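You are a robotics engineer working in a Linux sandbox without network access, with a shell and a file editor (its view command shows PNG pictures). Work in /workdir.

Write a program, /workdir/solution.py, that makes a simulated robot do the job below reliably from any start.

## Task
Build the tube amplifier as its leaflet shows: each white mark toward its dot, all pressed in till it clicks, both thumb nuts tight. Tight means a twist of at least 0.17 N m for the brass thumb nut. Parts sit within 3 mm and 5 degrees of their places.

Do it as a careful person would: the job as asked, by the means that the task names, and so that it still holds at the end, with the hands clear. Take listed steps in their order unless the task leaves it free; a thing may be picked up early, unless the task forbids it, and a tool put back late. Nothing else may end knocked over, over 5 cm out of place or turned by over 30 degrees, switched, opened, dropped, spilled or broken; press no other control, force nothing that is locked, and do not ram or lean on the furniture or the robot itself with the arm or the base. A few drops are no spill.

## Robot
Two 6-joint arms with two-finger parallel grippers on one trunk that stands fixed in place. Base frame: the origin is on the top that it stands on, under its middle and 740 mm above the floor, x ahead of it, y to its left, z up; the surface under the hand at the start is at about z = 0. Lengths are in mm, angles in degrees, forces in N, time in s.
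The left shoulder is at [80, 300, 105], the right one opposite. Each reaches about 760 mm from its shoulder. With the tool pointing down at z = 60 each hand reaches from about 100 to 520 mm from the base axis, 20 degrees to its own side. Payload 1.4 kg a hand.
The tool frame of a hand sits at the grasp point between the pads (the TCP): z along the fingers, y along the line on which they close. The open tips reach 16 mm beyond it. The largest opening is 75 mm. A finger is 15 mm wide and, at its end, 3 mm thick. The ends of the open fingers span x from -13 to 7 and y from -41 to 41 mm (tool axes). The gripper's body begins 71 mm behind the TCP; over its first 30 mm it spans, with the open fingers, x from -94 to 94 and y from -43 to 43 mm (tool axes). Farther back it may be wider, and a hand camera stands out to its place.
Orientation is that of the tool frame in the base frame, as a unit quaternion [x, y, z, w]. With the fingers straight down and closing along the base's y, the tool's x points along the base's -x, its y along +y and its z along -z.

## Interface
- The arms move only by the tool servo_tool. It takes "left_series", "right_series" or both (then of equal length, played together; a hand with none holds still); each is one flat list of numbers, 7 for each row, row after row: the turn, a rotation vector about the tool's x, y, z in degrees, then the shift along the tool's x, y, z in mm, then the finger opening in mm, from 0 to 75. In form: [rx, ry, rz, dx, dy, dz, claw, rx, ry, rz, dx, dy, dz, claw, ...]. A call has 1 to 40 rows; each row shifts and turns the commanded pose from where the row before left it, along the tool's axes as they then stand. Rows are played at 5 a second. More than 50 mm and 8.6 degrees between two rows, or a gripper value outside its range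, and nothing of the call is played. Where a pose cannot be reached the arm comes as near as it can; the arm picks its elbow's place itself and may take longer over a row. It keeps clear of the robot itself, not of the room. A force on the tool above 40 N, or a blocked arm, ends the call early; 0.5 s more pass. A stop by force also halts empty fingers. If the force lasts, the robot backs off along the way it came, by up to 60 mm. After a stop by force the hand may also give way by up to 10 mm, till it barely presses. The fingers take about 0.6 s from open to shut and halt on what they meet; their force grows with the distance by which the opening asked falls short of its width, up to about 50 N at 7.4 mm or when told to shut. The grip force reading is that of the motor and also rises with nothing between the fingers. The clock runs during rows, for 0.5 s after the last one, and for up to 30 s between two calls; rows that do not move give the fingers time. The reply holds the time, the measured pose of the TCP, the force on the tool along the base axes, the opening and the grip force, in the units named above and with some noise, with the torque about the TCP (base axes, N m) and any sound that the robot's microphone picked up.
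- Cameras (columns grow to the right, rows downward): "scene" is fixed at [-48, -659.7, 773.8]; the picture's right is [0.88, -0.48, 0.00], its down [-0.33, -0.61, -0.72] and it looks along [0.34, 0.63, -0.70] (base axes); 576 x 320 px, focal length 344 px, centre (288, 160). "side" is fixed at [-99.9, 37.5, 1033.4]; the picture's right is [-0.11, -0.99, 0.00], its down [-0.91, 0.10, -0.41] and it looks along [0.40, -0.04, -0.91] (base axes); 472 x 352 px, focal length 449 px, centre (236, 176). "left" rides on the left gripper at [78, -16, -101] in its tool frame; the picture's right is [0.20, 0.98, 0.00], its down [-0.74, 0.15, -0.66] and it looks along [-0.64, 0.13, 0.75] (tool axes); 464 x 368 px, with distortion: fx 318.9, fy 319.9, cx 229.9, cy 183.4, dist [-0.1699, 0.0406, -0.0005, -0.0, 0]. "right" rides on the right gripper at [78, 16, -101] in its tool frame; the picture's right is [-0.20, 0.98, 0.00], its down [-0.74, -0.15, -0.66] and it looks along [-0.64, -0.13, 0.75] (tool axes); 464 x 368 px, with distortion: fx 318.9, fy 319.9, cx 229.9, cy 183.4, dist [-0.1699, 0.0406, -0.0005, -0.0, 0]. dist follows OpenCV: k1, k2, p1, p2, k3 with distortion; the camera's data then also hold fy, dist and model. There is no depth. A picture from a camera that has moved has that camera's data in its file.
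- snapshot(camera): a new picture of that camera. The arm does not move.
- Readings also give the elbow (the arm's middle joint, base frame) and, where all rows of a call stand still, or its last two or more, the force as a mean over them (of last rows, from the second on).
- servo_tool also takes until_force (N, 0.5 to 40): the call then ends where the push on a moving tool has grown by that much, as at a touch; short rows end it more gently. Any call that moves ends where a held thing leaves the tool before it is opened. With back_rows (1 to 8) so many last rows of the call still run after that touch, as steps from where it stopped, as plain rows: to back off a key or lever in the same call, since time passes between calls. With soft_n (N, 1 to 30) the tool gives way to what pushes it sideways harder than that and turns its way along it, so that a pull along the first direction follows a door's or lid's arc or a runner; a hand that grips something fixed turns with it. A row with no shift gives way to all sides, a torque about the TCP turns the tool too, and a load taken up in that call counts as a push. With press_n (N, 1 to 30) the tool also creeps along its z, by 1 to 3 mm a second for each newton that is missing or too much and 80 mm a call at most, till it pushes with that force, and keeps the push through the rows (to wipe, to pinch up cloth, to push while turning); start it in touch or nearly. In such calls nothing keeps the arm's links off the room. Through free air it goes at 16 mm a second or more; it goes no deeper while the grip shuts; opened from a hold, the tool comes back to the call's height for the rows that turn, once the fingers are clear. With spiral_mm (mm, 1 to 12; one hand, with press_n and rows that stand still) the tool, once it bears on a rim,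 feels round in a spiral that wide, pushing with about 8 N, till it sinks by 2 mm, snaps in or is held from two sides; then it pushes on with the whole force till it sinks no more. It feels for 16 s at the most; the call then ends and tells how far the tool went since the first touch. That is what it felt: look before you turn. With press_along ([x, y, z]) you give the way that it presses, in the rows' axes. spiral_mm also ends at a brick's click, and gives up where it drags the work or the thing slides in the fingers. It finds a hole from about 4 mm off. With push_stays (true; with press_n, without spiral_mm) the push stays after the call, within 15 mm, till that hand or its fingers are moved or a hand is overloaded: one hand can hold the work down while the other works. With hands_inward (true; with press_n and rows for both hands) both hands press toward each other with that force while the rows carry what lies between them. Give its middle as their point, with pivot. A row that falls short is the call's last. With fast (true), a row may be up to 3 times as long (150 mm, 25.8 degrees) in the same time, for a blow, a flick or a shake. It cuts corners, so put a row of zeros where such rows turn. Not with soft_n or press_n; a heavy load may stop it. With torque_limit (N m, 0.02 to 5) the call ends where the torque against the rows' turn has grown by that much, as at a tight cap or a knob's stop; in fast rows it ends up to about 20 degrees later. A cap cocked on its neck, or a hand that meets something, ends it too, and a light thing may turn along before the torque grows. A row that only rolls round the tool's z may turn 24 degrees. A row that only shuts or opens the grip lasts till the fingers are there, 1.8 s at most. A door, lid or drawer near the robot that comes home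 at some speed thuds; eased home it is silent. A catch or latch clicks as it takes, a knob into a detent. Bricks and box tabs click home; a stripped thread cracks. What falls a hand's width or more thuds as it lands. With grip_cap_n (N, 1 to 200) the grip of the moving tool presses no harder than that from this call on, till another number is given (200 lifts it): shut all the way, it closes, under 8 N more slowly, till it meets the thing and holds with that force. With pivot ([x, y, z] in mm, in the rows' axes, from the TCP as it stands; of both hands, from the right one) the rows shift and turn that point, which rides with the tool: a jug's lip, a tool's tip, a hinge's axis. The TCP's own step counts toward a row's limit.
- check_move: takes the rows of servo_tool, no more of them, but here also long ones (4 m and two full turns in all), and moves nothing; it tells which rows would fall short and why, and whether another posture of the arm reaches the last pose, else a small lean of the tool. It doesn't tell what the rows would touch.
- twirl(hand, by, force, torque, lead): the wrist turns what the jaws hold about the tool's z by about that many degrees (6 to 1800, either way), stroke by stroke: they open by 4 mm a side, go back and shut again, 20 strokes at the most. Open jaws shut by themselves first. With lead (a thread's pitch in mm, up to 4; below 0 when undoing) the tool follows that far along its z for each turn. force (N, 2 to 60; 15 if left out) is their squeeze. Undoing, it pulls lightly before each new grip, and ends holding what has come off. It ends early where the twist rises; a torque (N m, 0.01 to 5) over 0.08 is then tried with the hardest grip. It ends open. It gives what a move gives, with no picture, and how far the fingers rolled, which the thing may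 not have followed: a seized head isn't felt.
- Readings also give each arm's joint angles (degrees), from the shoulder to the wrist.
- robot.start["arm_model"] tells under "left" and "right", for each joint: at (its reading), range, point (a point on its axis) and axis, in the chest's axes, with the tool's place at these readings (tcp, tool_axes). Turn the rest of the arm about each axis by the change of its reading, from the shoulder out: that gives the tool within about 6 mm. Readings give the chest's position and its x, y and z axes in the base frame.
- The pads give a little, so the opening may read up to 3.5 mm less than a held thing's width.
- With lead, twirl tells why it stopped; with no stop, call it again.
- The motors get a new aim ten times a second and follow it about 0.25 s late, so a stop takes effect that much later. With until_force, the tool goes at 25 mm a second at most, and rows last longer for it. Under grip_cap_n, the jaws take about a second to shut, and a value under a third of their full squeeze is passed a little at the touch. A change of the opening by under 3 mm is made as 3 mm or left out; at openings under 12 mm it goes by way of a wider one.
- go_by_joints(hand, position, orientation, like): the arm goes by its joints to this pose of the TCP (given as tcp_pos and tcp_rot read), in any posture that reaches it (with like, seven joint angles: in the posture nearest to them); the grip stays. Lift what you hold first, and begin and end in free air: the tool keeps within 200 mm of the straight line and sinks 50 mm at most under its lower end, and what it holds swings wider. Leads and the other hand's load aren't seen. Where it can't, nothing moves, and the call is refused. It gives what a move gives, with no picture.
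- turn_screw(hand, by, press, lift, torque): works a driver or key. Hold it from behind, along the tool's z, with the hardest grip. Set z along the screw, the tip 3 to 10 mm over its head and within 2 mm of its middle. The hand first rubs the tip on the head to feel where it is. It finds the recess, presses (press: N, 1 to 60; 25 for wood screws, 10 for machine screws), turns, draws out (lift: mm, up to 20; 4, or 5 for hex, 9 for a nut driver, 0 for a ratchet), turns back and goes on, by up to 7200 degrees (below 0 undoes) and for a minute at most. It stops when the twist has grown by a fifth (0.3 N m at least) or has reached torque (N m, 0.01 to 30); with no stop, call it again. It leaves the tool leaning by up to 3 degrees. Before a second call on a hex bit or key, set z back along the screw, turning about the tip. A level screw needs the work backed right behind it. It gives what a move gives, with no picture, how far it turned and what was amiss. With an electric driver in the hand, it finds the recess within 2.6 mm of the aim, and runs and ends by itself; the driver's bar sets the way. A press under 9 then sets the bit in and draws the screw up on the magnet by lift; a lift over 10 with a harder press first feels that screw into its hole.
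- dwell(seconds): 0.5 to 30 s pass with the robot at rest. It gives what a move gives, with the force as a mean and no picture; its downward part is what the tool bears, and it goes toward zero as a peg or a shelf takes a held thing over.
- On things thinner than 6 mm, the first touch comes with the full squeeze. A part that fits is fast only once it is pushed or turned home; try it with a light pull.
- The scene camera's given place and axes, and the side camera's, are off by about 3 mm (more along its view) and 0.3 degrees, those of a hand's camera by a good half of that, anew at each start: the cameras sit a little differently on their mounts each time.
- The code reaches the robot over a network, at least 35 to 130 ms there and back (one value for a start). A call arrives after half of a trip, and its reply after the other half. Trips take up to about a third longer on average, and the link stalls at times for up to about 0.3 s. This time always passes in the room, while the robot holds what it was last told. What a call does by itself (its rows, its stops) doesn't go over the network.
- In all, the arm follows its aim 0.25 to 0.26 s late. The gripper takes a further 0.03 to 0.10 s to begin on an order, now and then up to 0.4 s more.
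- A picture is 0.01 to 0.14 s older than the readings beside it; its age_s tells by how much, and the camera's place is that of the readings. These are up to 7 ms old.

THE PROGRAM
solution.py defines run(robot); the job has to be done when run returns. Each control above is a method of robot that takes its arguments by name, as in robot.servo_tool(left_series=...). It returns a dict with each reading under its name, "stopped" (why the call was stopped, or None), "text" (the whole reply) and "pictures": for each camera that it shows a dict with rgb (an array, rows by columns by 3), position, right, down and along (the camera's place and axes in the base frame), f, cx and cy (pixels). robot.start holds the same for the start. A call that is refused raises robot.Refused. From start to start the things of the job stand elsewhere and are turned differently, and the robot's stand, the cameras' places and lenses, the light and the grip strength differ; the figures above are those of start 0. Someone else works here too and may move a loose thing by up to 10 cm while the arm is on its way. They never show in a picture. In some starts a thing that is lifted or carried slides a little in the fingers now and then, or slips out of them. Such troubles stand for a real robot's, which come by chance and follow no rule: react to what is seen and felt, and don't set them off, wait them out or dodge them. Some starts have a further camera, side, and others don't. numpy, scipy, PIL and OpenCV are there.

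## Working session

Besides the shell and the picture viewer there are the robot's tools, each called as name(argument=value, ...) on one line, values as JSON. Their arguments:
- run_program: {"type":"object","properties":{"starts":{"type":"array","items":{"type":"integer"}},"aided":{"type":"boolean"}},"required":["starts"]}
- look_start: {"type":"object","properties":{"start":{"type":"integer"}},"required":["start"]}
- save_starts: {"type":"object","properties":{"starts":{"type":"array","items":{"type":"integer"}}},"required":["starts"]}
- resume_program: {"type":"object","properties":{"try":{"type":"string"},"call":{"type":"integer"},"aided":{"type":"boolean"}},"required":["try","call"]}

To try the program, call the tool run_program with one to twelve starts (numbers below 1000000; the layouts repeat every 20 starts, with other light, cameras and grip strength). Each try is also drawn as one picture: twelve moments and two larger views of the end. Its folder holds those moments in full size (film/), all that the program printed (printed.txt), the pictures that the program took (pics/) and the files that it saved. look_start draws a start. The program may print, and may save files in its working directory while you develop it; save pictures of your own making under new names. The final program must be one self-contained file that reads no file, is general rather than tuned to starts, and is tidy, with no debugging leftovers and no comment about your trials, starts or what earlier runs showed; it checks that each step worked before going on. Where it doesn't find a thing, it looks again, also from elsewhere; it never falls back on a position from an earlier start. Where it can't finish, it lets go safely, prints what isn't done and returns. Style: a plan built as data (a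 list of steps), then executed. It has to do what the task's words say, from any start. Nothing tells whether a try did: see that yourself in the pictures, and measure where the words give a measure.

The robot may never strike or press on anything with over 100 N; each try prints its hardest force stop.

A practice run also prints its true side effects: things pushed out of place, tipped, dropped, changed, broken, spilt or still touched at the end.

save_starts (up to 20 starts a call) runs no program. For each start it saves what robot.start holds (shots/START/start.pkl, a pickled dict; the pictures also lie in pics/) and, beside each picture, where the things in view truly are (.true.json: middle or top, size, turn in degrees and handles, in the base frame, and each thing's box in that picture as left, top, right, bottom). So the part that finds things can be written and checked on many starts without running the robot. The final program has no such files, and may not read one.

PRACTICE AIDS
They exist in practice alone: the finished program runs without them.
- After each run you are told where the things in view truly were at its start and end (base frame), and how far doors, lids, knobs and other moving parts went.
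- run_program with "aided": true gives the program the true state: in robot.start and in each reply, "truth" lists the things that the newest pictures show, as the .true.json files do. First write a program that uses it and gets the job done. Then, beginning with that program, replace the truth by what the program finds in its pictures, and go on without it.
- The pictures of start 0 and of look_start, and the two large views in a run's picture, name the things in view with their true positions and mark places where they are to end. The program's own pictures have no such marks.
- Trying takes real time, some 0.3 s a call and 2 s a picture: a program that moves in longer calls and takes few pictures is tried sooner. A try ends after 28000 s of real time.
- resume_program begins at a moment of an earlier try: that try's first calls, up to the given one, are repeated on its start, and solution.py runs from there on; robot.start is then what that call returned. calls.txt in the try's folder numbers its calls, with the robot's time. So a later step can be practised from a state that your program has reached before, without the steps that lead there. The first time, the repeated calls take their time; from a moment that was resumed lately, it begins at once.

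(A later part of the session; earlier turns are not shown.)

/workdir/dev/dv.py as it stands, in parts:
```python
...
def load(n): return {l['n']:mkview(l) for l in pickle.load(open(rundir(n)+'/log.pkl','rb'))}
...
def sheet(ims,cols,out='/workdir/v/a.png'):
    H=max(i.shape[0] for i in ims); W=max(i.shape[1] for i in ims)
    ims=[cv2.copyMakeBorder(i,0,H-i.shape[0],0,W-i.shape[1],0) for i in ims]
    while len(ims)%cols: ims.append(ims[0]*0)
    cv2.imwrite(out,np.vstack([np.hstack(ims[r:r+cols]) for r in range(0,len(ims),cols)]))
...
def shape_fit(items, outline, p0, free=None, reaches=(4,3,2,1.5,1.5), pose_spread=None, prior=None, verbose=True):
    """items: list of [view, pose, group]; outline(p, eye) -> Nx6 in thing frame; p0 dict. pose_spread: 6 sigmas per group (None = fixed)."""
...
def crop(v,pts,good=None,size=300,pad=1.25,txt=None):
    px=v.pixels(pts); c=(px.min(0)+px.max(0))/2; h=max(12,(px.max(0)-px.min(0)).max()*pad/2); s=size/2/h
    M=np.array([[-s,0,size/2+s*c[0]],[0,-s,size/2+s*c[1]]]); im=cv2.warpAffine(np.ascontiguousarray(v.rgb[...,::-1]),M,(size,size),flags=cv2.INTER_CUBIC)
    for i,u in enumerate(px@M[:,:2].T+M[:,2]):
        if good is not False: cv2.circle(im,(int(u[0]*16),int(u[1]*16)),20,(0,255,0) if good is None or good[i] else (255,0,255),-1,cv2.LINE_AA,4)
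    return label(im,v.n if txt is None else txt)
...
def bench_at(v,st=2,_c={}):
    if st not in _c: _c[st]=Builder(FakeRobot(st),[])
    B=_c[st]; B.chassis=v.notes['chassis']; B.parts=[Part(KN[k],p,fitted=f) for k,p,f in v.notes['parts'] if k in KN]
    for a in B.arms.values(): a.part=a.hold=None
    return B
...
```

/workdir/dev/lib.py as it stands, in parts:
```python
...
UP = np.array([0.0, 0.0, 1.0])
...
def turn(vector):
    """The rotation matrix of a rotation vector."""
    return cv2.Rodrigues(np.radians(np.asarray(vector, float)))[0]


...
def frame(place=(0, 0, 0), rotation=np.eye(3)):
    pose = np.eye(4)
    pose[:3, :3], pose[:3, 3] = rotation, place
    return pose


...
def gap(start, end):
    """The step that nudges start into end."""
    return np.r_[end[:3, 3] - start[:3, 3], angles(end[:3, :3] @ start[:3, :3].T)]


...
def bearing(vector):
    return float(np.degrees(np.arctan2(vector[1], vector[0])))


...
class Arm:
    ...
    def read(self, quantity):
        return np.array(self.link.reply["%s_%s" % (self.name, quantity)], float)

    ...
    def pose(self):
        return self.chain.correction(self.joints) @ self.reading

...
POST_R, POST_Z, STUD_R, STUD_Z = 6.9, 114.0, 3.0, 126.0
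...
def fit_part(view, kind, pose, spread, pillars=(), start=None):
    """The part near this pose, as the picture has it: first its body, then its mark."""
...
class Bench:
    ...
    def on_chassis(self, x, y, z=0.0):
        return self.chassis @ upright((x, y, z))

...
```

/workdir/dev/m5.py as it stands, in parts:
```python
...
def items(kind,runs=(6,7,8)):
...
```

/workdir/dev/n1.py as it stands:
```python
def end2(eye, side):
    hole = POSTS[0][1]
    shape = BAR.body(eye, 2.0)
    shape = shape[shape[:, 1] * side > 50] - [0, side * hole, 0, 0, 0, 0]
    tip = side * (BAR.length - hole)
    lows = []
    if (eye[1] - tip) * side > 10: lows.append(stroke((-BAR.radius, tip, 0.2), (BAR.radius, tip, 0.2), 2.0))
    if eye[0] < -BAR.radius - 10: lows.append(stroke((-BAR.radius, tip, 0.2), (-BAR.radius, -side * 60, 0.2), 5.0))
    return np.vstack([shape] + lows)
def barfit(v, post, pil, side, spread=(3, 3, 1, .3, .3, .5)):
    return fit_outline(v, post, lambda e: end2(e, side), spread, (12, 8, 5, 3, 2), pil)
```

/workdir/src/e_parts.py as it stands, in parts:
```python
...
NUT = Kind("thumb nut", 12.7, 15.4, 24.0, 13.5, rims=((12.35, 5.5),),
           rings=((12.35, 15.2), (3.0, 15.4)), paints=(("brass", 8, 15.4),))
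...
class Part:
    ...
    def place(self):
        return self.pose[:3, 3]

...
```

```bash
cd /workdir; ./p <<'E'
exec(open('n1.py').read())
for run in [29,30,(32,0),(32,1),(32,3),(32,4),(32,5),(32,6),(32,7),(32,8)]:
    V=load(run); seen=set()
    for n,v in V.items():
        if not v.notes['where'].startswith('sight_part<tighten'): continue
        side=1 if v.hand=='left' else -1
        B=bench_at(v); ps=[p for p in B.parts if p.kind is NUT and p.fitted and (p.place[1]>-30)==(side>0)]
        if len(ps)!=1: continue
        f=fit_part(v,NUT,ps[0].pose,[4,4,1.5,.3,.3,6]); g=fit_part(v,NUT,f.pose,[6,6,6,.3,.3,6])
        post=B.on_chassis(0,125*side,POST_Z)
        b=barfit(v,post,[f.pillar],side); b2=barfit(v,b.pose,[f.pillar],side,(6,6,6,.3,.3,.5))
        T=[t['foot_top_z'] for t in v.truth if 'nut' in t['name'] and np.linalg.norm(np.array(t['centre'])-f.place)<20]
        R=turn(UP*bearing(f.place-v.eye)).T
        if (run,side) in seen and not (T and T[0][0]==179 and (run,side,1) not in seen): continue
        seen.add((run,side)); 
        if T and T[0][0]==179: seen.add((run,side,1))
        print(run,n,side,b.count,round(b.support,2),'bar',R@gap(post,b.pose)[:3],R@gap(post,b2.pose)[:3],'nut-hole',R@gap(b.pose,f.pose)[:3],'free',R@gap(b2.pose,g.pose)[:3],T)
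E
```

```text
29 725 -1 85 0.93 bar [ 1.13 -3.74 -0.06] [ 1.11 -3.77 -0.03] nut-hole [ 1.38  0.65 10.05] free [ 1.22  0.55 10.12] [[185.0, 200.0]]
29 858 -1 72 0.97 bar [ 0.63 -2.26 -0.18] [ 0.7  -2.26 -0.23] nut-hole [ 3.11 -0.7   3.97] free [ 2.79 -0.73  4.15] [[179.0, 194.0]]
29 927 1 78 0.97 bar [-0.76 -0.22  0.71] [-0.77 -0.23  0.73] nut-hole [2.92 0.29 9.91] free [3.36 0.31 9.69] [[185.0, 200.0]]
29 1058 1 72 0.99 bar [-0.    0.16  0.65] [0.   0.16 0.66] nut-hole [2.88 0.36 4.57] free [2.92 0.36 4.54] [[179.0, 194.0]]
(32, 0) 905 -1 57 0.77 bar [ 0.81 -0.53  0.8 ] [ 0.47 -0.53  1.04] nut-hole [0.9  0.34 9.79] free [1.04 0.36 9.67] []
(32, 0) 1140 1 74 0.99 bar [0.51 0.38 0.2 ] [0.55 0.38 0.2 ] nut-hole [ 1.72 -0.35  9.8 ] free [ 1.72 -0.36  9.76] []
(32, 1) 779 -1 66 0.96 bar [ 0.59 -0.16  0.2 ] [ 0.6  -0.18  0.19] nut-hole [ 0.75 -0.3   9.72] free [ 1.32 -0.26  9.43] []
(32, 1) 922 1 72 0.99 bar [-0.73  0.88  0.48] [-0.74  0.89  0.51] nut-hole [ 2.17 -0.82  9.71] free [ 2.4  -0.84  9.56] []
(32, 3) 841 -1 62 0.91 bar [0.74 0.15 0.47] [0.62 0.14 0.55] nut-hole [1.18 0.24 9.52] free [1.89 0.19 9.12] []
(32, 4) 753 -1 64 0.93 bar [ 1.07 -0.77  0.62] [ 0.93 -0.76  0.73] nut-hole [1.21 0.63 9.54] free [1.54 0.66 9.32] []
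(32, 5) 845 -1 80 0.95 bar [ 0.81 -1.44  0.41] [ 0.83 -1.44  0.39] nut-hole [0.57 0.56 9.63] free [1.41 0.49 9.12] []
(32, 6) 766 -1 63 0.91 bar [ 1.41 -1.25  0.39] [ 1.27 -1.27  0.48] nut-hole [0.75 0.84 9.72] free [1.3  0.83 9.43] []
(32, 7) 779 -1 63 0.91 bar [ 0.79 -0.38  1.01] [ 0.48 -0.38  1.21] nut-hole [ 1.16 -0.56  9.29] free [ 1.77 -0.56  8.92] []
(32, 8) 815 1 74 1.0 bar [-0.76 -0.1   0.17] [-0.71 -0.11  0.15] nut-hole [ 1.78 -0.55  9.57] free [ 2.16 -0.52  9.38] []
```

```bash
cd /workdir; ./p <<'E'
exec(open('n1.py').read())
I=[]
for run,ns in [(29,[866,872,1074,1081]),(30,[874,904,917]),((32,0),range(1000,1021)),((32,0),range(1235,1256)),((32,1),range(850,868))]:
    V=load(run)
    for n in [n for n in ns if n in V][-3:]:
        v=V[n]; side=1 if v.hand=='left' else -1
        B=bench_at(v); ps=[p for p in B.parts if p.kind is NUT and p.fitted and (p.place[1]>-30)==(side>0)]
        f=fit_part(v,NUT,ps[0].pose,[4,4,1.5,.3,.3,6])
        b=barfit(v,B.on_chassis(0,125*side,POST_Z),[f.pillar],side)
        print(run,n,gap(b.pose,f.pose)[:3])
        I.append([v,b.pose@frame(UP*5),(str(run),side)])
def o(p,e): return np.vstack([NR(e,(0,0,p['zl']),p['rl'],14,75),N((0,0,p['zt']),p['rt'],26),N((0,0,p['zh']),p['rh'],8)])
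q,d,S,G=shape_fit(I,o,dict(zl=5.5,rl=12.35,zt=15.2,rt=12.35,zh=15.4,rh=3.0),pose_spread=np.array([.5,.5,.1,.1,.1,.1]))
print({k:v[:3] for k,v in d.items()})
sheet([crop(it[0],s,g,380,1.5) for it,s,g in zip(I,S,G)][:10],5)
E
```

```text
29 872 [1.51 3.35 3.39]
29 1074 [2.7  2.02 3.86]
29 1081 [2.69 1.97 3.83]
30 874 [0.4  3.26 3.44]
30 904 [0.4  3.36 3.42]
30 917 [0.38 3.3  3.4 ]
(32, 0) 1002 [0.5  1.7  3.64]
(32, 0) 1008 [0.24 1.38 3.68]
(32, 0) 1235 [1.21 0.19 4.41]
(32, 0) 1241 [1.77 0.55 3.96]
(32, 1) 853 [0.98 1.93 3.45]
{'zl': (6.1, 0.13), 'rl': (12.65, 0.05), 'zt': (15.16, 0.11), 'rt': (12.02, 0.03), 'zh': (15.16, 0.11), 'rh': (3.02, 0.02)} rms 0.27 good 0.95
{('(32, 0)', -1): array([-0.43, -0.58, -0.11]), ('(32, 0)', 1): array([-0.12, -0.45,  0.14]), ('(32, 1)', -1): array([ 0.31, -0.78, -0.1 ]), ('29', -1): array([ 0.74,  0.34, -0.01]), ('29', 1): array([0.72, 0.76, 0.13]), ('30', -1): array([-0.38,  0.42, -0.06])}
```

View /workdir/v/a.png

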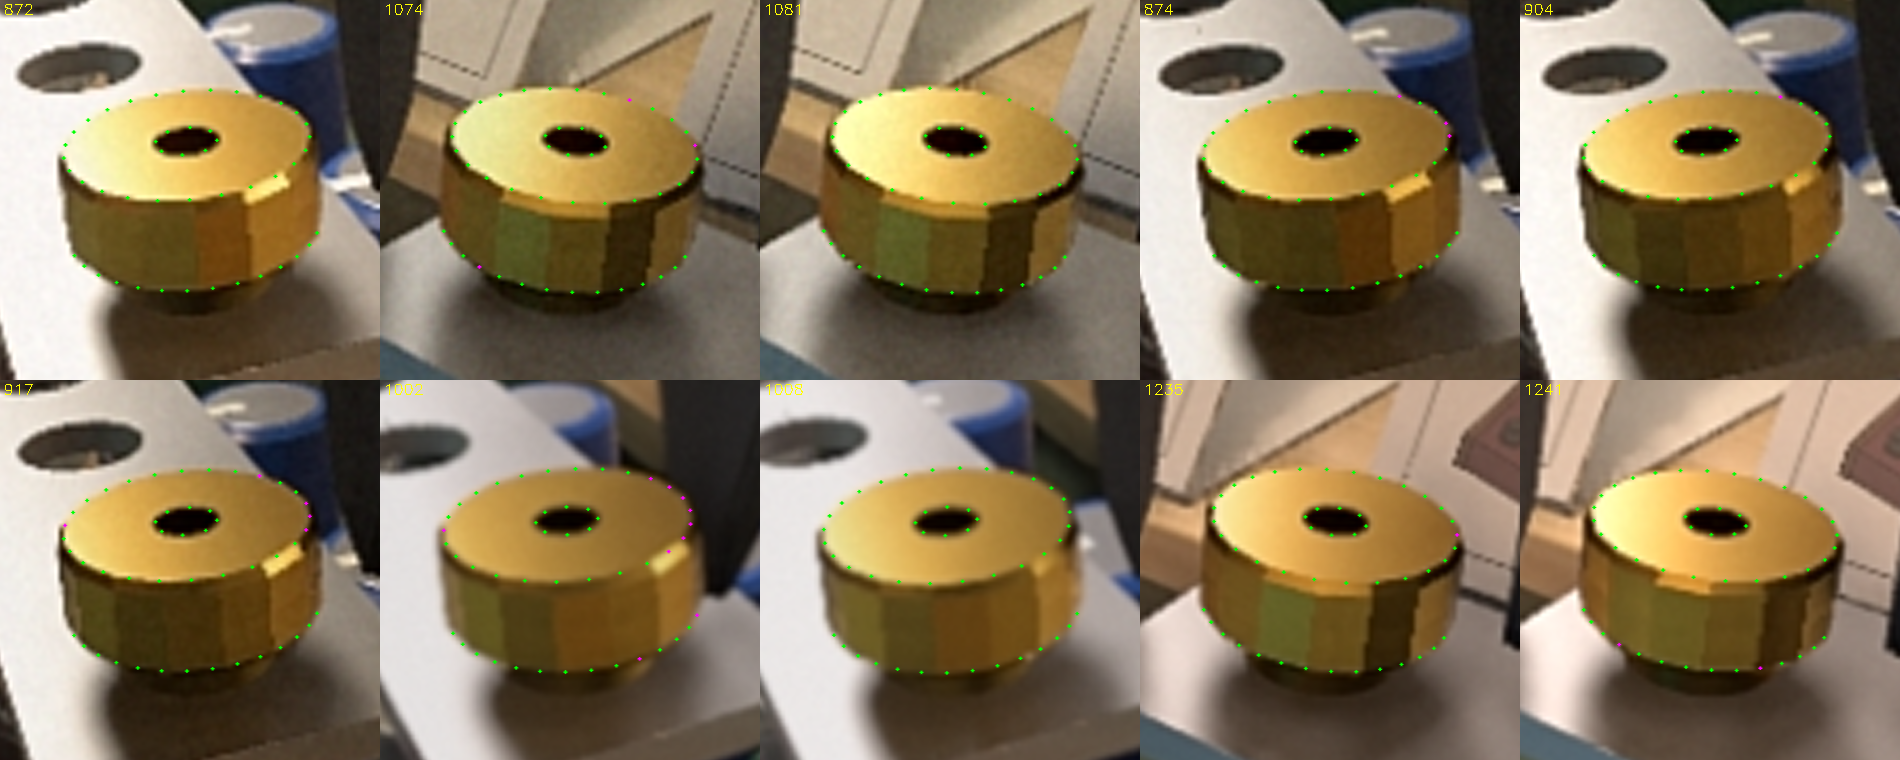

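```bash
cd /workdir; ls; wc -l src/*; cat src/a_base.py src/b_arm.py
```

```text
__pycache__
a.png
build.sh
dev
mont.py
p
pics
runs
shots
solution.py
src
start0
up.py
v
  124 src/a_base.py
  231 src/b_arm.py
  247 src/c_view.py
  107 src/d_chassis.py
  132 src/e_parts.py
  141 src/e_search.py
   91 src/f_space.py
  176 src/g_bench.py
  290 src/h_hands.py
  163 src/i_guard.py
  119 src/j_nuts.py
   60 src/z_run.py
 1881 total
"""Builds the tube amplifier of the leaflet with two soft arms and their hand cameras.

The arms' readings are off by degrees, so each arm is first calibrated on the chassis, whose
shape is known. Every part is found by its outline, and steered into its place by a picture
that shows the part and the chassis together. Lengths are in mm, angles in degrees.
"""
import functools
import itertools
from dataclasses import dataclass, replace

import cv2
import numpy as np
from scipy.sparse.csgraph import dijkstra
from scipy.spatial.transform import Rotation

UP = np.array([0.0, 0.0, 1.0])
HANDS = ("left", "right")


class Trouble(Exception):
    """A step did not go as it should."""


class Stopped(Trouble):
    """A move ended early."""


# ---------------------------------------------------------------- geometry

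def turn(vector):
    """The rotation matrix of a rotation vector."""
    return cv2.Rodrigues(np.radians(np.asarray(vector, float)))[0]


def angles(rotation):
    """The rotation vector of a rotation matrix."""
    skew = (rotation - rotation.T)[[2, 0, 1], [1, 2, 0]] / 2
    sine, cosine = np.linalg.norm(skew), (np.trace(rotation) - 1) / 2
    if cosine < -0.9:
        return Rotation.from_matrix(rotation).as_rotvec(degrees=True)
    return np.degrees(skew * (np.arctan2(sine, cosine) / sine if sine > 1e-9 else 1.0))


def frame(place=(0, 0, 0), rotation=np.eye(3)):
    pose = np.eye(4)
    pose[:3, :3], pose[:3, 3] = rotation, place
    return pose


def upright(place, yaw=0.0):
    return frame(place, turn(UP * yaw))


def tool_pose(place, yaw, lean):
    """Fingers down, closing level, and leaning away from the camera's side by lean."""
    return frame(place, turn(UP * yaw) @ turn([0, -lean, 0]) @ np.diag([-1.0, 1.0, -1.0]))


def inverse(pose):
    return frame(-pose[:3, 3] @ pose[:3, :3], pose[:3, :3].T)


def carry(pose, points):
    return np.asarray(points, float) @ pose[:3, :3].T + pose[:3, 3]


def shifted(pose, shift):
    return frame(pose[:3, 3] + shift, pose[:3, :3])


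def nudged(pose, step):
    """The pose shifted by step[:3] and turned about its own origin by step[3:]."""
    return frame(pose[:3, 3] + step[:3], turn(step[3:]) @ pose[:3, :3])


def gap(start, end):
    """The step that nudges start into end."""
    return np.r_[end[:3, 3] - start[:3, 3], angles(end[:3, :3] @ start[:3, :3].T)]


def between(start, end, shift, swing):
    """Poses from start (left out) to end, at most shift and swing apart."""
    step = gap(start, end)
    count = int(max(np.linalg.norm(step[:3]) / shift, np.linalg.norm(step[3:]) / swing)) + 1
    return [nudged(start, step * (i + 1) / count) for i in range(count)]


def unit(vector):
    return vector / np.linalg.norm(vector)


def wrap(angle):
    return (angle + 180.0) % 360.0 - 180.0


def bearing(vector):
    return float(np.degrees(np.arctan2(vector[1], vector[0])))


def yaw_of(pose):
    """The heading of an upright thing or of a hand whose fingers close level."""
    return wrap(bearing(pose[:3, 1]) - 90.0)


def lean_of(pose):
    return float(np.degrees(np.arctan2(-pose[2, 0], -pose[2, 2])))


def tilt_of(pose):
    return float(np.degrees(np.arccos(np.clip(pose[2, 2], -1, 1))))


def minimise(misses, values, rounds=4, outlier=3.0):
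    """Gauss-Newton on misses that are scaled to their deviations; large ones count less."""
    values = np.array(values, float)
    for done in range(rounds):
        miss = misses(values)
        slopes = np.array([misses(values + step) - miss for step in np.eye(len(values)) * 0.01]).T
        slopes *= 100.0
        weights = outlier / np.maximum(np.abs(miss), outlier) if done else np.ones(len(miss))
        values -= np.linalg.lstsq(slopes * np.sqrt(weights)[:, None], miss * np.sqrt(weights))[0]
    return values


# ---------------------------------------------------------------- the arms

class Chain:
    """The kinematics of one arm, with a model of how its readings err."""

    # Joint offsets, sag of the three pitch joints, shift and turn of the base and of the camera.
    SPREAD = np.repeat([0.7, 3.0, 0.7, 3.0, 0.7, 1.8, 0.2], 3)
    # The joints' springs in N m per radian.
    STIFFNESS = np.array([85.0, 85.0, 85.0, 11.0, 11.0, 11.0])

    def __init__(self, model, chest):
        self.used = [i for i, axis in enumerate(model["axis"]) if any(axis)]
        self.home = np.array(model["at"])[self.used]
        self.limits = np.array(model["range"])[self.used]
        self.points = carry(chest, np.array(model["point"])[self.used])
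        axes = np.array(model["axis"])[self.used] @ chest[:3, :3].T
        self.axes = axes / np.linalg.norm(axes, axis=1, keepdims=True)
        tool_axes = Rotation.from_matrix(np.array(model["tool_axes"]).T).as_matrix()
        self.tool = chest @ frame(model["tcp"], tool_axes)
        self.home_jacobian = self.forward(self.home)[1]
        self.errors = np.zeros(len(self.SPREAD))
        self.guess = self.home

    def forward(self, joints):
        """The tool's pose and its Jacobian."""
        rotation, shift, points, axes = np.eye(3), np.zeros(3), [], []
        for point, axis, angle in zip(self.points, self.axes, joints - self.home):
            points.append(rotation @ point + shift)
            axes.append(rotation @ axis)
            rotation = rotation @ turn(axis * angle)
            shift = points[-1] - rotation @ point
        pose = frame(shift, rotation) @ self.tool
        axes, self.pivots = np.array(axes), np.array(points)
        return pose, np.vstack([np.radians(np.cross(axes, pose[:3, 3] - points)).T, axes.T])

    def solve(self, pose):
        """Joint angles for a pose, whatever their limits, or None."""
        for start in (self.guess, self.home):
            joints = start.copy()
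            for _ in range(25):
                reached, jacobian = self.forward(joints)
                miss = gap(reached, pose)
                if np.abs(miss).max() < 0.02:
                    if self.margin(joints) > 0:
                        self.guess = joints
                    return joints
                step = np.linalg.solve(jacobian.T @ jacobian + 1e-3 * np.eye(6), jacobian.T @ miss)
                joints = joints + step * min(1.0, 20.0 / np.abs(step).max())
        return None

    def margin(self, joints):
        if joints is None:
            return -90.0
        return min((joints - self.limits[:, 0]).min(), (self.limits[:, 1] - joints).min())

    def offsets(self, jacobian, errors):
        offsets = errors[:6].copy()
        offsets[1:4] += errors[6:9] * (self.home_jacobian - jacobian)[2, 1:4] / np.radians(300.0)
        return offsets

    def footing(self, errors):
        """The base's displacement, given that the TCP is read about right at the start."""
        drift = self.home_jacobian[:3] @ errors[:6]
        return nudged(frame(self.tool[:3, 3]), errors[9:15]) @ frame(-self.tool[:3, 3] - drift)

    def correction(self, joints, errors=None):
        """The transform that takes a read pose to the true one."""
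        errors = self.errors if errors is None else errors
        read, jacobian = self.forward(joints)
        true = self.forward(joints + self.offsets(jacobian, errors))[0]
        return self.footing(errors) @ true @ inverse(read)

    def mount(self, nominal, errors=None):
        """The camera's pose in the tool's frame."""
        return nudged(nominal, (self.errors if errors is None else errors)[15:])

    def joints_for(self, pose):
        """What the joints read when the tool truly is at this pose, or None."""
        joints = self.solve(inverse(self.footing(self.errors)) @ pose)
        if joints is None:
            return None
        return joints - self.offsets(self.forward(joints)[1], self.errors)

    def reaches(self, pose, margin=2.5):
        """Whether the joints allow the pose, and the hand stays off its own upper arm."""
        if self.margin(self.joints_for(pose)) < margin:
            return False
        upper_arm = np.linspace(self.pivots[1] - 100 * UP, self.pivots[1], 4)
        upper_arm = np.vstack([upper_arm, np.linspace(self.pivots[1], self.pivots[2], 10)])
        hand = carry(pose, [(78, 0, -101), (0, 0, 0)])
        return np.linalg.norm(upper_arm[:, None] - hand, axis=2).min() > 80

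    def wound(self, joints, lever, force):
        """How far a force, at a lever from the TCP, winds the joints' springs."""
        jacobian = self.forward(joints + self.errors[:6])[1]
        torque = np.degrees(jacobian[:3]).T @ force + jacobian[3:].T @ np.cross(lever, force)
        return np.degrees(torque / 1000 / self.STIFFNESS)

    def loaded(self, aim, lever, force):
        """The aim that makes the hand, resting at aim, push with just this force."""
        joints = self.solve(aim)
        if joints is None:
            raise Trouble("a pose is out of reach")
        wound = self.forward(joints + self.wound(joints, lever, force))[0]
        return wound @ inverse(self.forward(joints)[0]) @ aim


class Link:
    """The robot, its newest reply and what it has heard."""

    def __init__(self, robot):
        self.robot, self.reply, self.sounds = robot, robot.start, []

    def call(self, control, **arguments):
        reply = getattr(self.robot, control)(**arguments)
        self.sounds += [line for line in reply["text"].splitlines() if line.startswith("heard")]
        return reply

    def play(self, aims, rest=0, **options):
        """Sends the commanded poses of one or both arms as rows, which count in tenths."""
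        count = max(map(len, aims.values())) + rest
        for first in range(0, count, 40):
            series = {}
            for arm, poses in aims.items():
                rows = series[arm.name + "_series"] = []
                for index in range(first, min(first + 40, count)):
                    step = inverse(arm.aim) @ poses[index] if index < len(poses) else np.eye(4)
                    row = np.round([*angles(step[:3, :3]), *step[:3, 3], arm.claw], 1)
                    arm.aim = arm.aim @ frame(row[3:6], turn(row[:3]))
                    rows += row.tolist()
            try:
                self.reply = self.call("servo_tool", **series, **options)
                stopped = self.reply["stopped"] or next(
                    (line for line in self.reply["text"].splitlines() if "out of reach" in line), None)
            except self.robot.Refused as refusal:
                stopped = str(refusal)
            if stopped:
                for arm in aims:
                    arm.aim = arm.reading
                raise Stopped(stopped)

    def heard(self, sound):
        return any(sound in line for line in self.sounds)


class Arm:
    """Moves one hand through true poses."""

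    OPEN = 75.0

    def __init__(self, link, name):
        self.link, self.name, start = link, name, link.robot.start
        chest = frame(start["chest position"], np.array(start["chest axes"]).T)
        self.chain = Chain(start["arm_model"][name], chest)
        self.base = self.chain.points[0]
        self.side = np.sign(self.base[1])
        self.rest = np.array([260.0, self.base[1], 210.0])
        self.aim = self.reading
        self.claw = self.OPEN
        # The camera's given place is off by a shift that stays the same in the base frame.
        camera = picture_pose(start["pictures"][name])
        self.lens = frame((78, -16 * self.side, -101), (inverse(self.reading) @ camera)[:3, :3])
        self.misplaced = (camera - self.reading @ self.lens)[:3, 3]
        self.part = self.hold = self.taken = None
        self.middle = 0.0

    def read(self, quantity):
        return np.array(self.link.reply["%s_%s" % (self.name, quantity)], float)

    @property
    def reading(self):
        return frame(self.read("tcp_pos"), Rotation.from_quat(self.read("tcp_rot")).as_matrix())

    @property
    def joints(self):
        return self.read("joint angles")[self.chain.used]

    @property
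    def pose(self):
        return self.chain.correction(self.joints) @ self.reading

    @property
    def opening(self):
        return float(self.read("opening"))

    def as_read(self, pose):
        joints = self.chain.joints_for(pose)
        if joints is None:
            raise Trouble("a pose is out of the %s arm's reach" % self.name)
        return inverse(self.chain.correction(joints)) @ pose

    def play(self, aims, rest=0, **options):
        self.link.play({self: aims}, rest, **options)

    def move(self, *poses, step=20.0, swing=6.0, rest=0):
        """Goes through true poses in straight lines."""
        aims = [self.aim]
        for pose in poses:
            aims += between(aims[-1], self.as_read(pose), step, swing)
        self.play(aims[1:], rest)

    def nudge(self, change, step=20.0, rest=0):
        """Shifts and turns the commanded pose."""
        change = np.r_[change, np.zeros(6 - len(change))]
        self.play(between(self.aim, nudged(self.aim, change), step, 6.0), rest)

    def settle(self, pose, within=0.8, tries=5):
        """Works against the joints' friction till the hand is at the pose."""
        for _ in range(tries):
            miss = gap(self.pose, pose)
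            if np.linalg.norm(miss[:3]) < within and np.linalg.norm(miss[3:]) < 0.8:
                break
            self.nudge(miss * [0.8, 0.8, 0.6, 0.6, 0.6, 0.6])

    def fingers(self, opening, rest=2, **options):
        self.claw = float(np.clip(opening, 0.0, self.OPEN))
        self.play([], rest, **options)

    def look(self):
        """A picture of the hand's camera, placed by the calibrated readings."""
        view = View(self.link.call("snapshot", camera=self.name)["pictures"][self.name])
        view.hand, view.joints, view.opening = self.name, self.joints, self.opening
        view.reading = shifted(view.pose, -self.misplaced) @ inverse(self.lens)
        self.place(view)
        return view

    def place(self, view, errors=None):
        view.mount = self.chain.mount(self.lens, errors)
        view.pose = self.chain.correction(view.joints, errors) @ view.reading @ view.mount
```

```bash
cd /workdir; cat src/c_view.py src/d_chassis.py
```

```text
# ---------------------------------------------------------------- pictures and outlines

def picture_pose(picture):
    axes = np.array([picture["right"], picture["down"], picture["along"]]).T
    return frame(picture["position"], Rotation.from_matrix(axes).as_matrix())


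# A finger's corners in the tool's frame: x, distance outward from its pad, z.
FINGER = np.array([(7, 0, 16), (7, 3, 16), (-3, 0, 16), (-3, 3, 16), (7, 0, -20), (7, 10, -20),
                   (-38, 0, -20), (-38, 10, -20), (7, 17, -40), (-58, 17, -40), (-58, 0, -40),
                   (7, 0, -68), (7, 29, -68), (-92, 0, -68), (-92, 36, -62)], float)
RAIL_Z = -68.0


class View:
    """One picture with its camera."""

    def __init__(self, picture):
        self.rgb = np.asarray(picture["rgb"])
        self.image = cv2.GaussianBlur(self.rgb.astype(np.float32), (0, 0), 0.8)
        self.focal = np.array([picture["f"], picture.get("fy", picture["f"])])
        self.centre = np.array([picture["cx"], picture["cy"]])
        self.dist = np.array(picture.get("dist", np.zeros(5)), float)
        self.pose = picture_pose(picture)
        self.hand = self.joints = self.opening = self.reading = self.mount = None
        self.memory = {}

    @property
    def eye(self):
        return self.pose[:3, 3]

    @property
    def tool(self):
        return self.pose @ inverse(self.mount)

    def bend(self, flat):
        k1, k2, p1, p2, k3 = self.dist
        x, y = flat[..., 0], flat[..., 1]
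        r2 = x * x + y * y
        skew = np.stack([2 * p1 * x * y + p2 * (r2 + 2 * x * x),
                         p1 * (r2 + 2 * y * y) + 2 * p2 * x * y], -1)
        return (1 + r2 * (k1 + r2 * (k2 + r2 * k3)))[..., None], skew

    def pixels(self, points, pose=None):
        pose = self.pose if pose is None else pose
        local = (np.asarray(points, float) - pose[:3, 3]) @ pose[:3, :3]
        flat = np.clip(local[..., :2] / np.maximum(local[..., 2:], 1.0), -1.6, 1.6)
        scale, skew = self.bend(flat)
        return (flat * scale + skew) * self.focal + self.centre

    def rays(self, pixels):
        """Lines of sight in the camera's frame."""
        flat = bent = (np.asarray(pixels, float) - self.centre) / self.focal
        for _ in range(10):
            scale, skew = self.bend(flat)
            flat = (bent - skew) / scale
        return np.concatenate([flat, np.ones_like(flat[..., :1])], -1)

    def at_height(self, pixels, height):
        rays = self.rays(pixels) @ self.pose[:3, :3].T
        return self.eye + rays * (height - self.eye[2]) / np.minimum(rays[..., 2:], -1e-3)

    def finger_mask(self):
        """Which pixels show something else than the hand itself."""
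        mask = np.ones(self.rgb.shape[:2], np.uint8)
        solids = [np.array([(x, y, z) for x in (-94, 7) for y in np.linspace(-75, 75, 13)
                            for z in (RAIL_Z, -110)])]
        for side in (-1, 1):
            corners = (FINGER + [0, self.opening / 2, 0]) * [1, side, 1]
            solids += [corners[:8], corners[4:11], corners[[4, 6, 8, 9, 10, 11, 12, 13, 14]]]
        for solid in solids:
            hull = cv2.convexHull(np.round(self.pixels(solid, self.mount)).astype(np.int32))
            cv2.fillConvexPoly(mask, hull, 0)
        mask[[0, -1]] = mask[:, [0, -1]] = 0
        return cv2.erode(mask, np.ones((7, 7), np.uint8)) > 0

    def shows(self, pixels):
        return lookup(self.kept(View.finger_mask), pixels)

    def kept(self, function, *arguments):
        """What a function makes of this view, worked out only once."""
        key = (function, *arguments)
        if key not in self.memory:
            self.memory[key] = function(self, *arguments)
        return self.memory[key]

    def colours(self, pixels):
        flat = np.asarray(pixels, np.float32).reshape(-1, pixels.shape[-2], 2)
        colours = cv2.remap(self.image, flat, None, cv2.INTER_CUBIC, borderMode=cv2.BORDER_REPLICATE)
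        return colours.reshape(*pixels.shape[:-1], 3)

    def edges(self, points, tangents, reach, pose=None):
        """The nearest strong edge across each outline point: its pixel, normal and strength."""
        start = self.pixels(points, pose)
        along = self.pixels(points + 0.2 * tangents, pose) - start
        along /= np.linalg.norm(along, axis=1, keepdims=True) + 1e-9
        normal = along[:, ::-1] * [1, -1]
        steps = np.arange(-reach - 1.25, reach + 1.3, 0.25)
        line = start[:, None] + normal[:, None] * steps[:, None]
        profile = sum(self.colours(line + k * along[:, None]) for k in (-1.5, 0, 1.5)) / 3
        slope = np.linalg.norm(profile[:, 8:] - profile[:, :-8], axis=2)
        steps = steps[4:-4]
        peak = (slope[:, 1:-1] >= slope[:, :-2]) & (slope[:, 1:-1] >= slope[:, 2:])
        merit = peak * slope[:, 1:-1] / (1 + (steps[1:-1] / (0.7 * reach)) ** 2)
        best = merit.argmax(1)
        rows = np.arange(len(best))
        level = profile[rows, best + 5].mean(1)
        strength = peak[rows, best] * slope[rows, best + 1] / (12 + 0.12 * level)
        return start + normal * steps[best + 1, None], normal, strength


def lookup(table, pixels):
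    """A table's entries at pixels; those outside get its border's."""
    x = np.clip(np.rint(pixels[..., 0]), 0, table.shape[1] - 1).astype(int)
    y = np.clip(np.rint(pixels[..., 1]), 0, table.shape[0] - 1).astype(int)
    return table[y, x]


def arc(centre, radius, middle=0.0, half=180.0, spacing=3.0):
    """Points and tangents of a level arc."""
    count = max(4, int(np.radians(2 * half) * radius / spacing))
    turns = np.radians(middle + half * (2 * (np.arange(count) + 0.5) / count - 1))
    x, y, zero = np.cos(turns), np.sin(turns), np.zeros(count)
    return np.c_[centre[0] + radius * x, centre[1] + radius * y, centre[2] + zero, -y, x, zero]


def stroke(start, end, spacing=3.0):
    """Points and tangents of a straight line."""
    start, end = np.array(start, float), np.array(end, float)
    length = np.linalg.norm(end - start)
    count = max(1, int(length / spacing))
    points = start + (end - start) * ((np.arange(count) + 0.5) / count)[:, None]
    return np.c_[points, np.tile((end - start) / length, (count, 1))]


def flanks(eye, centre, radius, low, high, spacing=3.0):
    """The two sides of an upright cylinder as the eye sees them."""
    toward = eye[:2] - centre[:2]
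    half = np.degrees(np.arccos(min(1.0, radius / np.linalg.norm(toward))))
    sides = [np.r_[centre[:2], 0] + turn(UP * (bearing(toward) + s * half))[:, 0] * radius
             for s in (-1, 1)]
    return np.vstack([stroke(side + UP * low, side + UP * high, spacing) for side in sides])


def near_rim(eye, centre, radius, half=80.0, spacing=3.0):
    return arc(centre, radius, bearing(eye[:2] - centre[:2]), half, spacing)


def far_rim(eye, centre, radius, half=85.0, spacing=3.0):
    return arc(centre, radius, bearing(eye[:2] - centre[:2]) + 180, half, spacing)


def hidden(eye, points, pillars):
    """Which points lie behind upright cylinders (x, y, radius, low, high)."""
    covered = np.zeros(points.shape[:-1], bool)
    sight = points - eye
    square = (sight[..., :2] ** 2).sum(-1) + 1e-9
    for x, y, radius, low, high in pillars:
        nearest = sight[..., :2] @ ([x, y] - eye[:2]) / square
        spread = nearest ** 2 - (np.sum(([x, y] - eye[:2]) ** 2) - radius ** 2) / square
        half = np.sqrt(np.maximum(spread, 0))
        enter, leave = np.maximum(nearest - half, 0), np.minimum(nearest + half, 1)
        first, last = eye[2] + sight[..., 2] * enter, eye[2] + sight[..., 2] * leave
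        covered |= ((leave > enter) & (np.minimum(first, last) < high)
                    & (np.maximum(first, last) > low))
    return covered


@dataclass
class Fit:
    pose: np.ndarray
    support: float = 0.0
    count: int = 0
    weight: np.ndarray = None


def fit_outline(view, pose, outline, spread, reaches, pillars=(), spots=None, prior=None):
    """Moves a thing from pose till its outline lies on the picture's edges.

    outline(eye) gives points and tangents in the thing's frame. spread tells how far the thing
    may lie from the prior pose: six deviations, or a whitening matrix. spots pairs points of
    the thing with the pixels that may show them.
    """
    prior = pose if prior is None else prior
    whiten = np.diag(1 / np.asarray(spread, float)) if np.ndim(spread) == 1 else spread
    marks, blobs = spots if spots and len(spots[1]) else (np.zeros((0, 3)), np.zeros((1, 2)))
    fit = Fit(pose)
    for reach in reaches:
        shape = outline(carry(inverse(fit.pose), view.eye))
        points = carry(fit.pose, shape[:, :3])
        seen = view.shows(view.pixels(points)) & ~hidden(view.eye, points, pillars)
        if seen.sum() < 8:
            return Fit(pose)
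        found, normal, strength = view.edges(points[seen], shape[seen, 3:] @ fit.pose[:3, :3].T,
                                             reach)
        trust = np.clip(strength - 0.3, 0, 1)
        apart = np.linalg.norm(view.pixels(carry(fit.pose, marks))[:, None] - blobs, axis=2)
        close = apart.min(1) < 1.5 * reach
        model = np.vstack([shape[seen, :3], marks[close], marks[close]])
        found = np.vstack([found] + [blobs[apart.argmin(1)[close]]] * 2)
        normal = np.vstack([normal, np.repeat(np.eye(2), close.sum(), 0)])
        trust = np.r_[trust, np.full(2 * close.sum(), 10.0)]

        def misses(moved):
            return ((view.pixels(carry(moved, model)) - found) * normal).sum(1)

        steps = np.eye(6) * 0.01
        slopes = np.array([misses(nudged(fit.pose, step)) for step in steps]).T
        slopes = (slopes - misses(fit.pose)[:, None]) / 0.01
        for _ in range(5):
            miss = misses(fit.pose)
            weights = trust / (1 + (miss / (0.25 * reach)) ** 2) / (0.4 + 0.2 * reach) ** 2
            fit.weight = slopes.T @ (slopes * weights[:, None])
            pull = slopes.T @ (weights * miss) + whiten.T @ whiten @ gap(prior, fit.pose)
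            fit.pose = nudged(fit.pose, -np.linalg.solve(fit.weight + whiten.T @ whiten, pull))
        on_edge = (np.abs(misses(fit.pose)) < 1.0) & (trust > 0.2)
        fit.count = int(on_edge.sum())
        fit.support = float(on_edge.mean())
    return fit


def white_dots(view):
    """The pixels of small white spots on a reddish ground."""
    light = view.image.min(2)
    ground = cv2.morphologyEx(light, cv2.MORPH_OPEN,
                              cv2.getStructuringElement(cv2.MORPH_ELLIPSE, (25, 25)))
    ground = np.minimum(ground, cv2.medianBlur(light.astype(np.uint8), 31))
    peak = cv2.dilate(light, np.ones((5, 5), np.uint8))
    bright = (light > (peak + ground) / 2) & (peak > 1.5 * ground + 20)
    dots = []
    for x, y, w, h, area in cv2.connectedComponentsWithStats(bright.astype(np.uint8))[2][1:]:
        window = np.s_[y - 3:y + h + 3, x - 3:x + w + 3]
        if (not 8 <= area <= 450 or area < 0.58 * w * h or max(w, h) > 2.4 * min(w, h)
                or min(x, y) < 3 or light[window].shape != (h + 6, w + 6)):
            continue
        patch = view.image[window]
        ring = np.r_[patch[0], patch[-1], patch[:, 0], patch[:, -1]]
        around, top = np.median(ring, 0), light[window].max()
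        if (around[0] < 1.1 * around[1]
                or np.percentile(ring.min(1), 92) > 0.7 * around.min() + 0.3 * top):
            continue
        mass = np.clip((light[window] - around.min()) / (top - around.min()) * 2.5 - 0.75, 0, 1)
        rows, columns = np.mgrid[window]
        dots.append([(mass * columns).sum() / mass.sum(), (mass * rows).sum() / mass.sum()])
    return np.array(dots).reshape(-1, 2)


# ---------------------------------------------------------------- the chassis

# The kit's measures. The chassis' frame lies on its top at the middle socket, x to the rear.
MAT_Z, RACK_Z, DECK_Z = 9.0, 25.5, 60.2
DOTS = np.array([(32, 115, 0), (39, 40, 0), (39, -40, 0), (32, -115, 0), (-21, 65, 0), (-21, 0, 0),
                 (-21, -65, 0), (-42.5, 125, 0), (-42.5, -125, 0)], float)
SOCKETS = [(60, 115), (60, 40), (60, -40), (60, -115), (0, 65), (0, 0), (0, -65)]
COLLARS = [(-61.5, 56), (-61.5, 0), (-61.5, -56)]
SHAFTS = [(-63.3, 125), (-63.3, -125)]
POSTS = [(0, 125), (0, -125)]
SOCKET_R, SOCKET_Z = 16.75, 14.6
FLANGE_R, FLANGE_Z, COLLAR_R, COLLAR_Z = 16.0, 6.75, 11.35, 18.85
SHAFT_R, SHAFT_Z = 2.8, 15.3
POST_R, POST_Z, STUD_R, STUD_Z = 6.9, 114.0, 3.0, 126.0


def chassis_outline(eye, covered=()):
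    """The edges of the sockets, collars and posts; covered names those that hold a part."""
    shapes = []
    for socket in SOCKETS:
        shapes += [near_rim(eye, np.r_[socket, 0], SOCKET_R, 70),
                   flanks(eye, np.array(socket), SOCKET_R, 2, SOCKET_Z - 2)]
        if socket not in covered:
            shapes.append(far_rim(eye, np.r_[socket, SOCKET_Z], SOCKET_R))
    for collar in COLLARS:
        shapes.append(near_rim(eye, np.r_[collar, FLANGE_Z], FLANGE_R, 100))
        if collar not in covered:
            shapes.append(arc(np.r_[collar, COLLAR_Z], COLLAR_R))
    shapes += [flanks(eye, np.array(post), POST_R, 8, POST_Z - 5, 8) for post in POSTS]
    return np.vstack(shapes)


def chassis_guesses(view, dots):
    """Poses of the chassis that put three or more of its dots on dots in the picture."""
    flat = view.at_height(dots, DECK_Z)
    near = np.linalg.norm(flat - view.eye, axis=1) < 480
    dots, seen, known = dots[near], flat[near, :2] @ [1, 1j], DOTS[:, :2] @ [1, 1j]
    matches = {}
    for i, j in itertools.combinations(range(len(seen)), 2):
        for a, b in itertools.permutations(range(len(known)), 2):
            factor = (seen[i] - seen[j]) / (known[a] - known[b])
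            if abs(abs(factor) - 1) > 0.3 or abs(np.angle(factor, deg=True)) > 50:
                continue
            origin = seen[i] - factor * known[a]
            apart = np.abs((known * factor + origin)[:, None] - seen)
            pairs = tuple((k, apart[k].argmin()) for k in np.flatnonzero(apart.min(1) < 11))
            if len(pairs) >= 3:
                matches[pairs] = upright([origin.real, origin.imag, DECK_Z],
                                         np.angle(factor, deg=True))
    guesses = []
    for pairs in sorted(matches, key=len, reverse=True)[:25]:
        marks, blobs = (list(indices) for indices in zip(*pairs))

        def misses(step):
            moved = view.pixels(carry(nudged(matches[pairs], step), DOTS[marks]))
            return np.r_[(moved - dots[blobs]).ravel() / 0.5, step / [99, 99, 20, 4, 4, 99]]

        step = minimise(misses, np.zeros(6), 6, 1.0)
        pose = nudged(matches[pairs], step)
        apart = np.linalg.norm(view.pixels(carry(pose, DOTS))[:, None] - dots, axis=2).min(1)
        if tilt_of(pose) < 12:
            guesses.append(((apart < 1.5).sum() - np.abs(misses(step)).sum() / 50, pose))
    return [pose for _, pose in sorted(guesses, key=lambda guess: -guess[0])[:3]]


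def find_chassis(view, pillars=(), covered=()):
    """The chassis' pose as this view has it, with no earlier knowledge; or None."""
    dots = white_dots(view)
    fits = [fit_outline(view, pose, lambda eye: chassis_outline(eye, covered),
                        [30, 30, 20, 4, 4, 10], (5, 3, 2), pillars, (DOTS, dots))
            for pose in chassis_guesses(view, dots)]
    fits = [fit for fit in fits if fit.support > 0.55 and fit.count > 70]
    return max(fits, key=lambda fit: fit.count, default=None)


def track_chassis(view, pose, doubt=1.0, pillars=(), covered=()):
    """The chassis' pose as this view has it, near a known one; or None."""
    fit = fit_outline(view, pose, lambda eye: chassis_outline(eye, covered),
                      doubt * np.array([2, 2, 1.5, 0.4, 0.4, 0.5]), (8 * doubt ** 0.5, 5, 3, 2),
                      pillars, (DOTS, white_dots(view)))
    return fit if fit.support > 0.55 and fit.count > 30 else None


def calibrate(arms, sightings):
    """Fits the arms' error models and the chassis' pose to views of the chassis."""
    size = len(Chain.SPREAD)
    first = sightings[0][0].pose @ sightings[0][1]

    def misses(values):
        chassis = upright([*values[-3:-1], DECK_Z], values[-1])
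        errors = dict(zip(HANDS, values[:-3].reshape(2, size)))
        parts = [errors[hand] / Chain.SPREAD for hand in HANDS]
        for view, seen in sightings:
            arms[view.hand].place(view, errors[view.hand])
            parts.append(gap(view.pose, chassis @ inverse(seen)) / ([0.7] * 3 + [0.18] * 3))
        return np.concatenate(parts)

    start = np.r_[[*arms["left"].chain.errors, *arms["right"].chain.errors], first[:2, 3],
                  yaw_of(first)]
    values = minimise(misses, start)
    for hand, errors in zip(HANDS, values[:-3].reshape(2, size)):
        arms[hand].chain.errors = errors
    for view, _ in sightings:
        arms[view.hand].place(view)
    return upright([*values[-3:-1], DECK_Z], values[-1])
```

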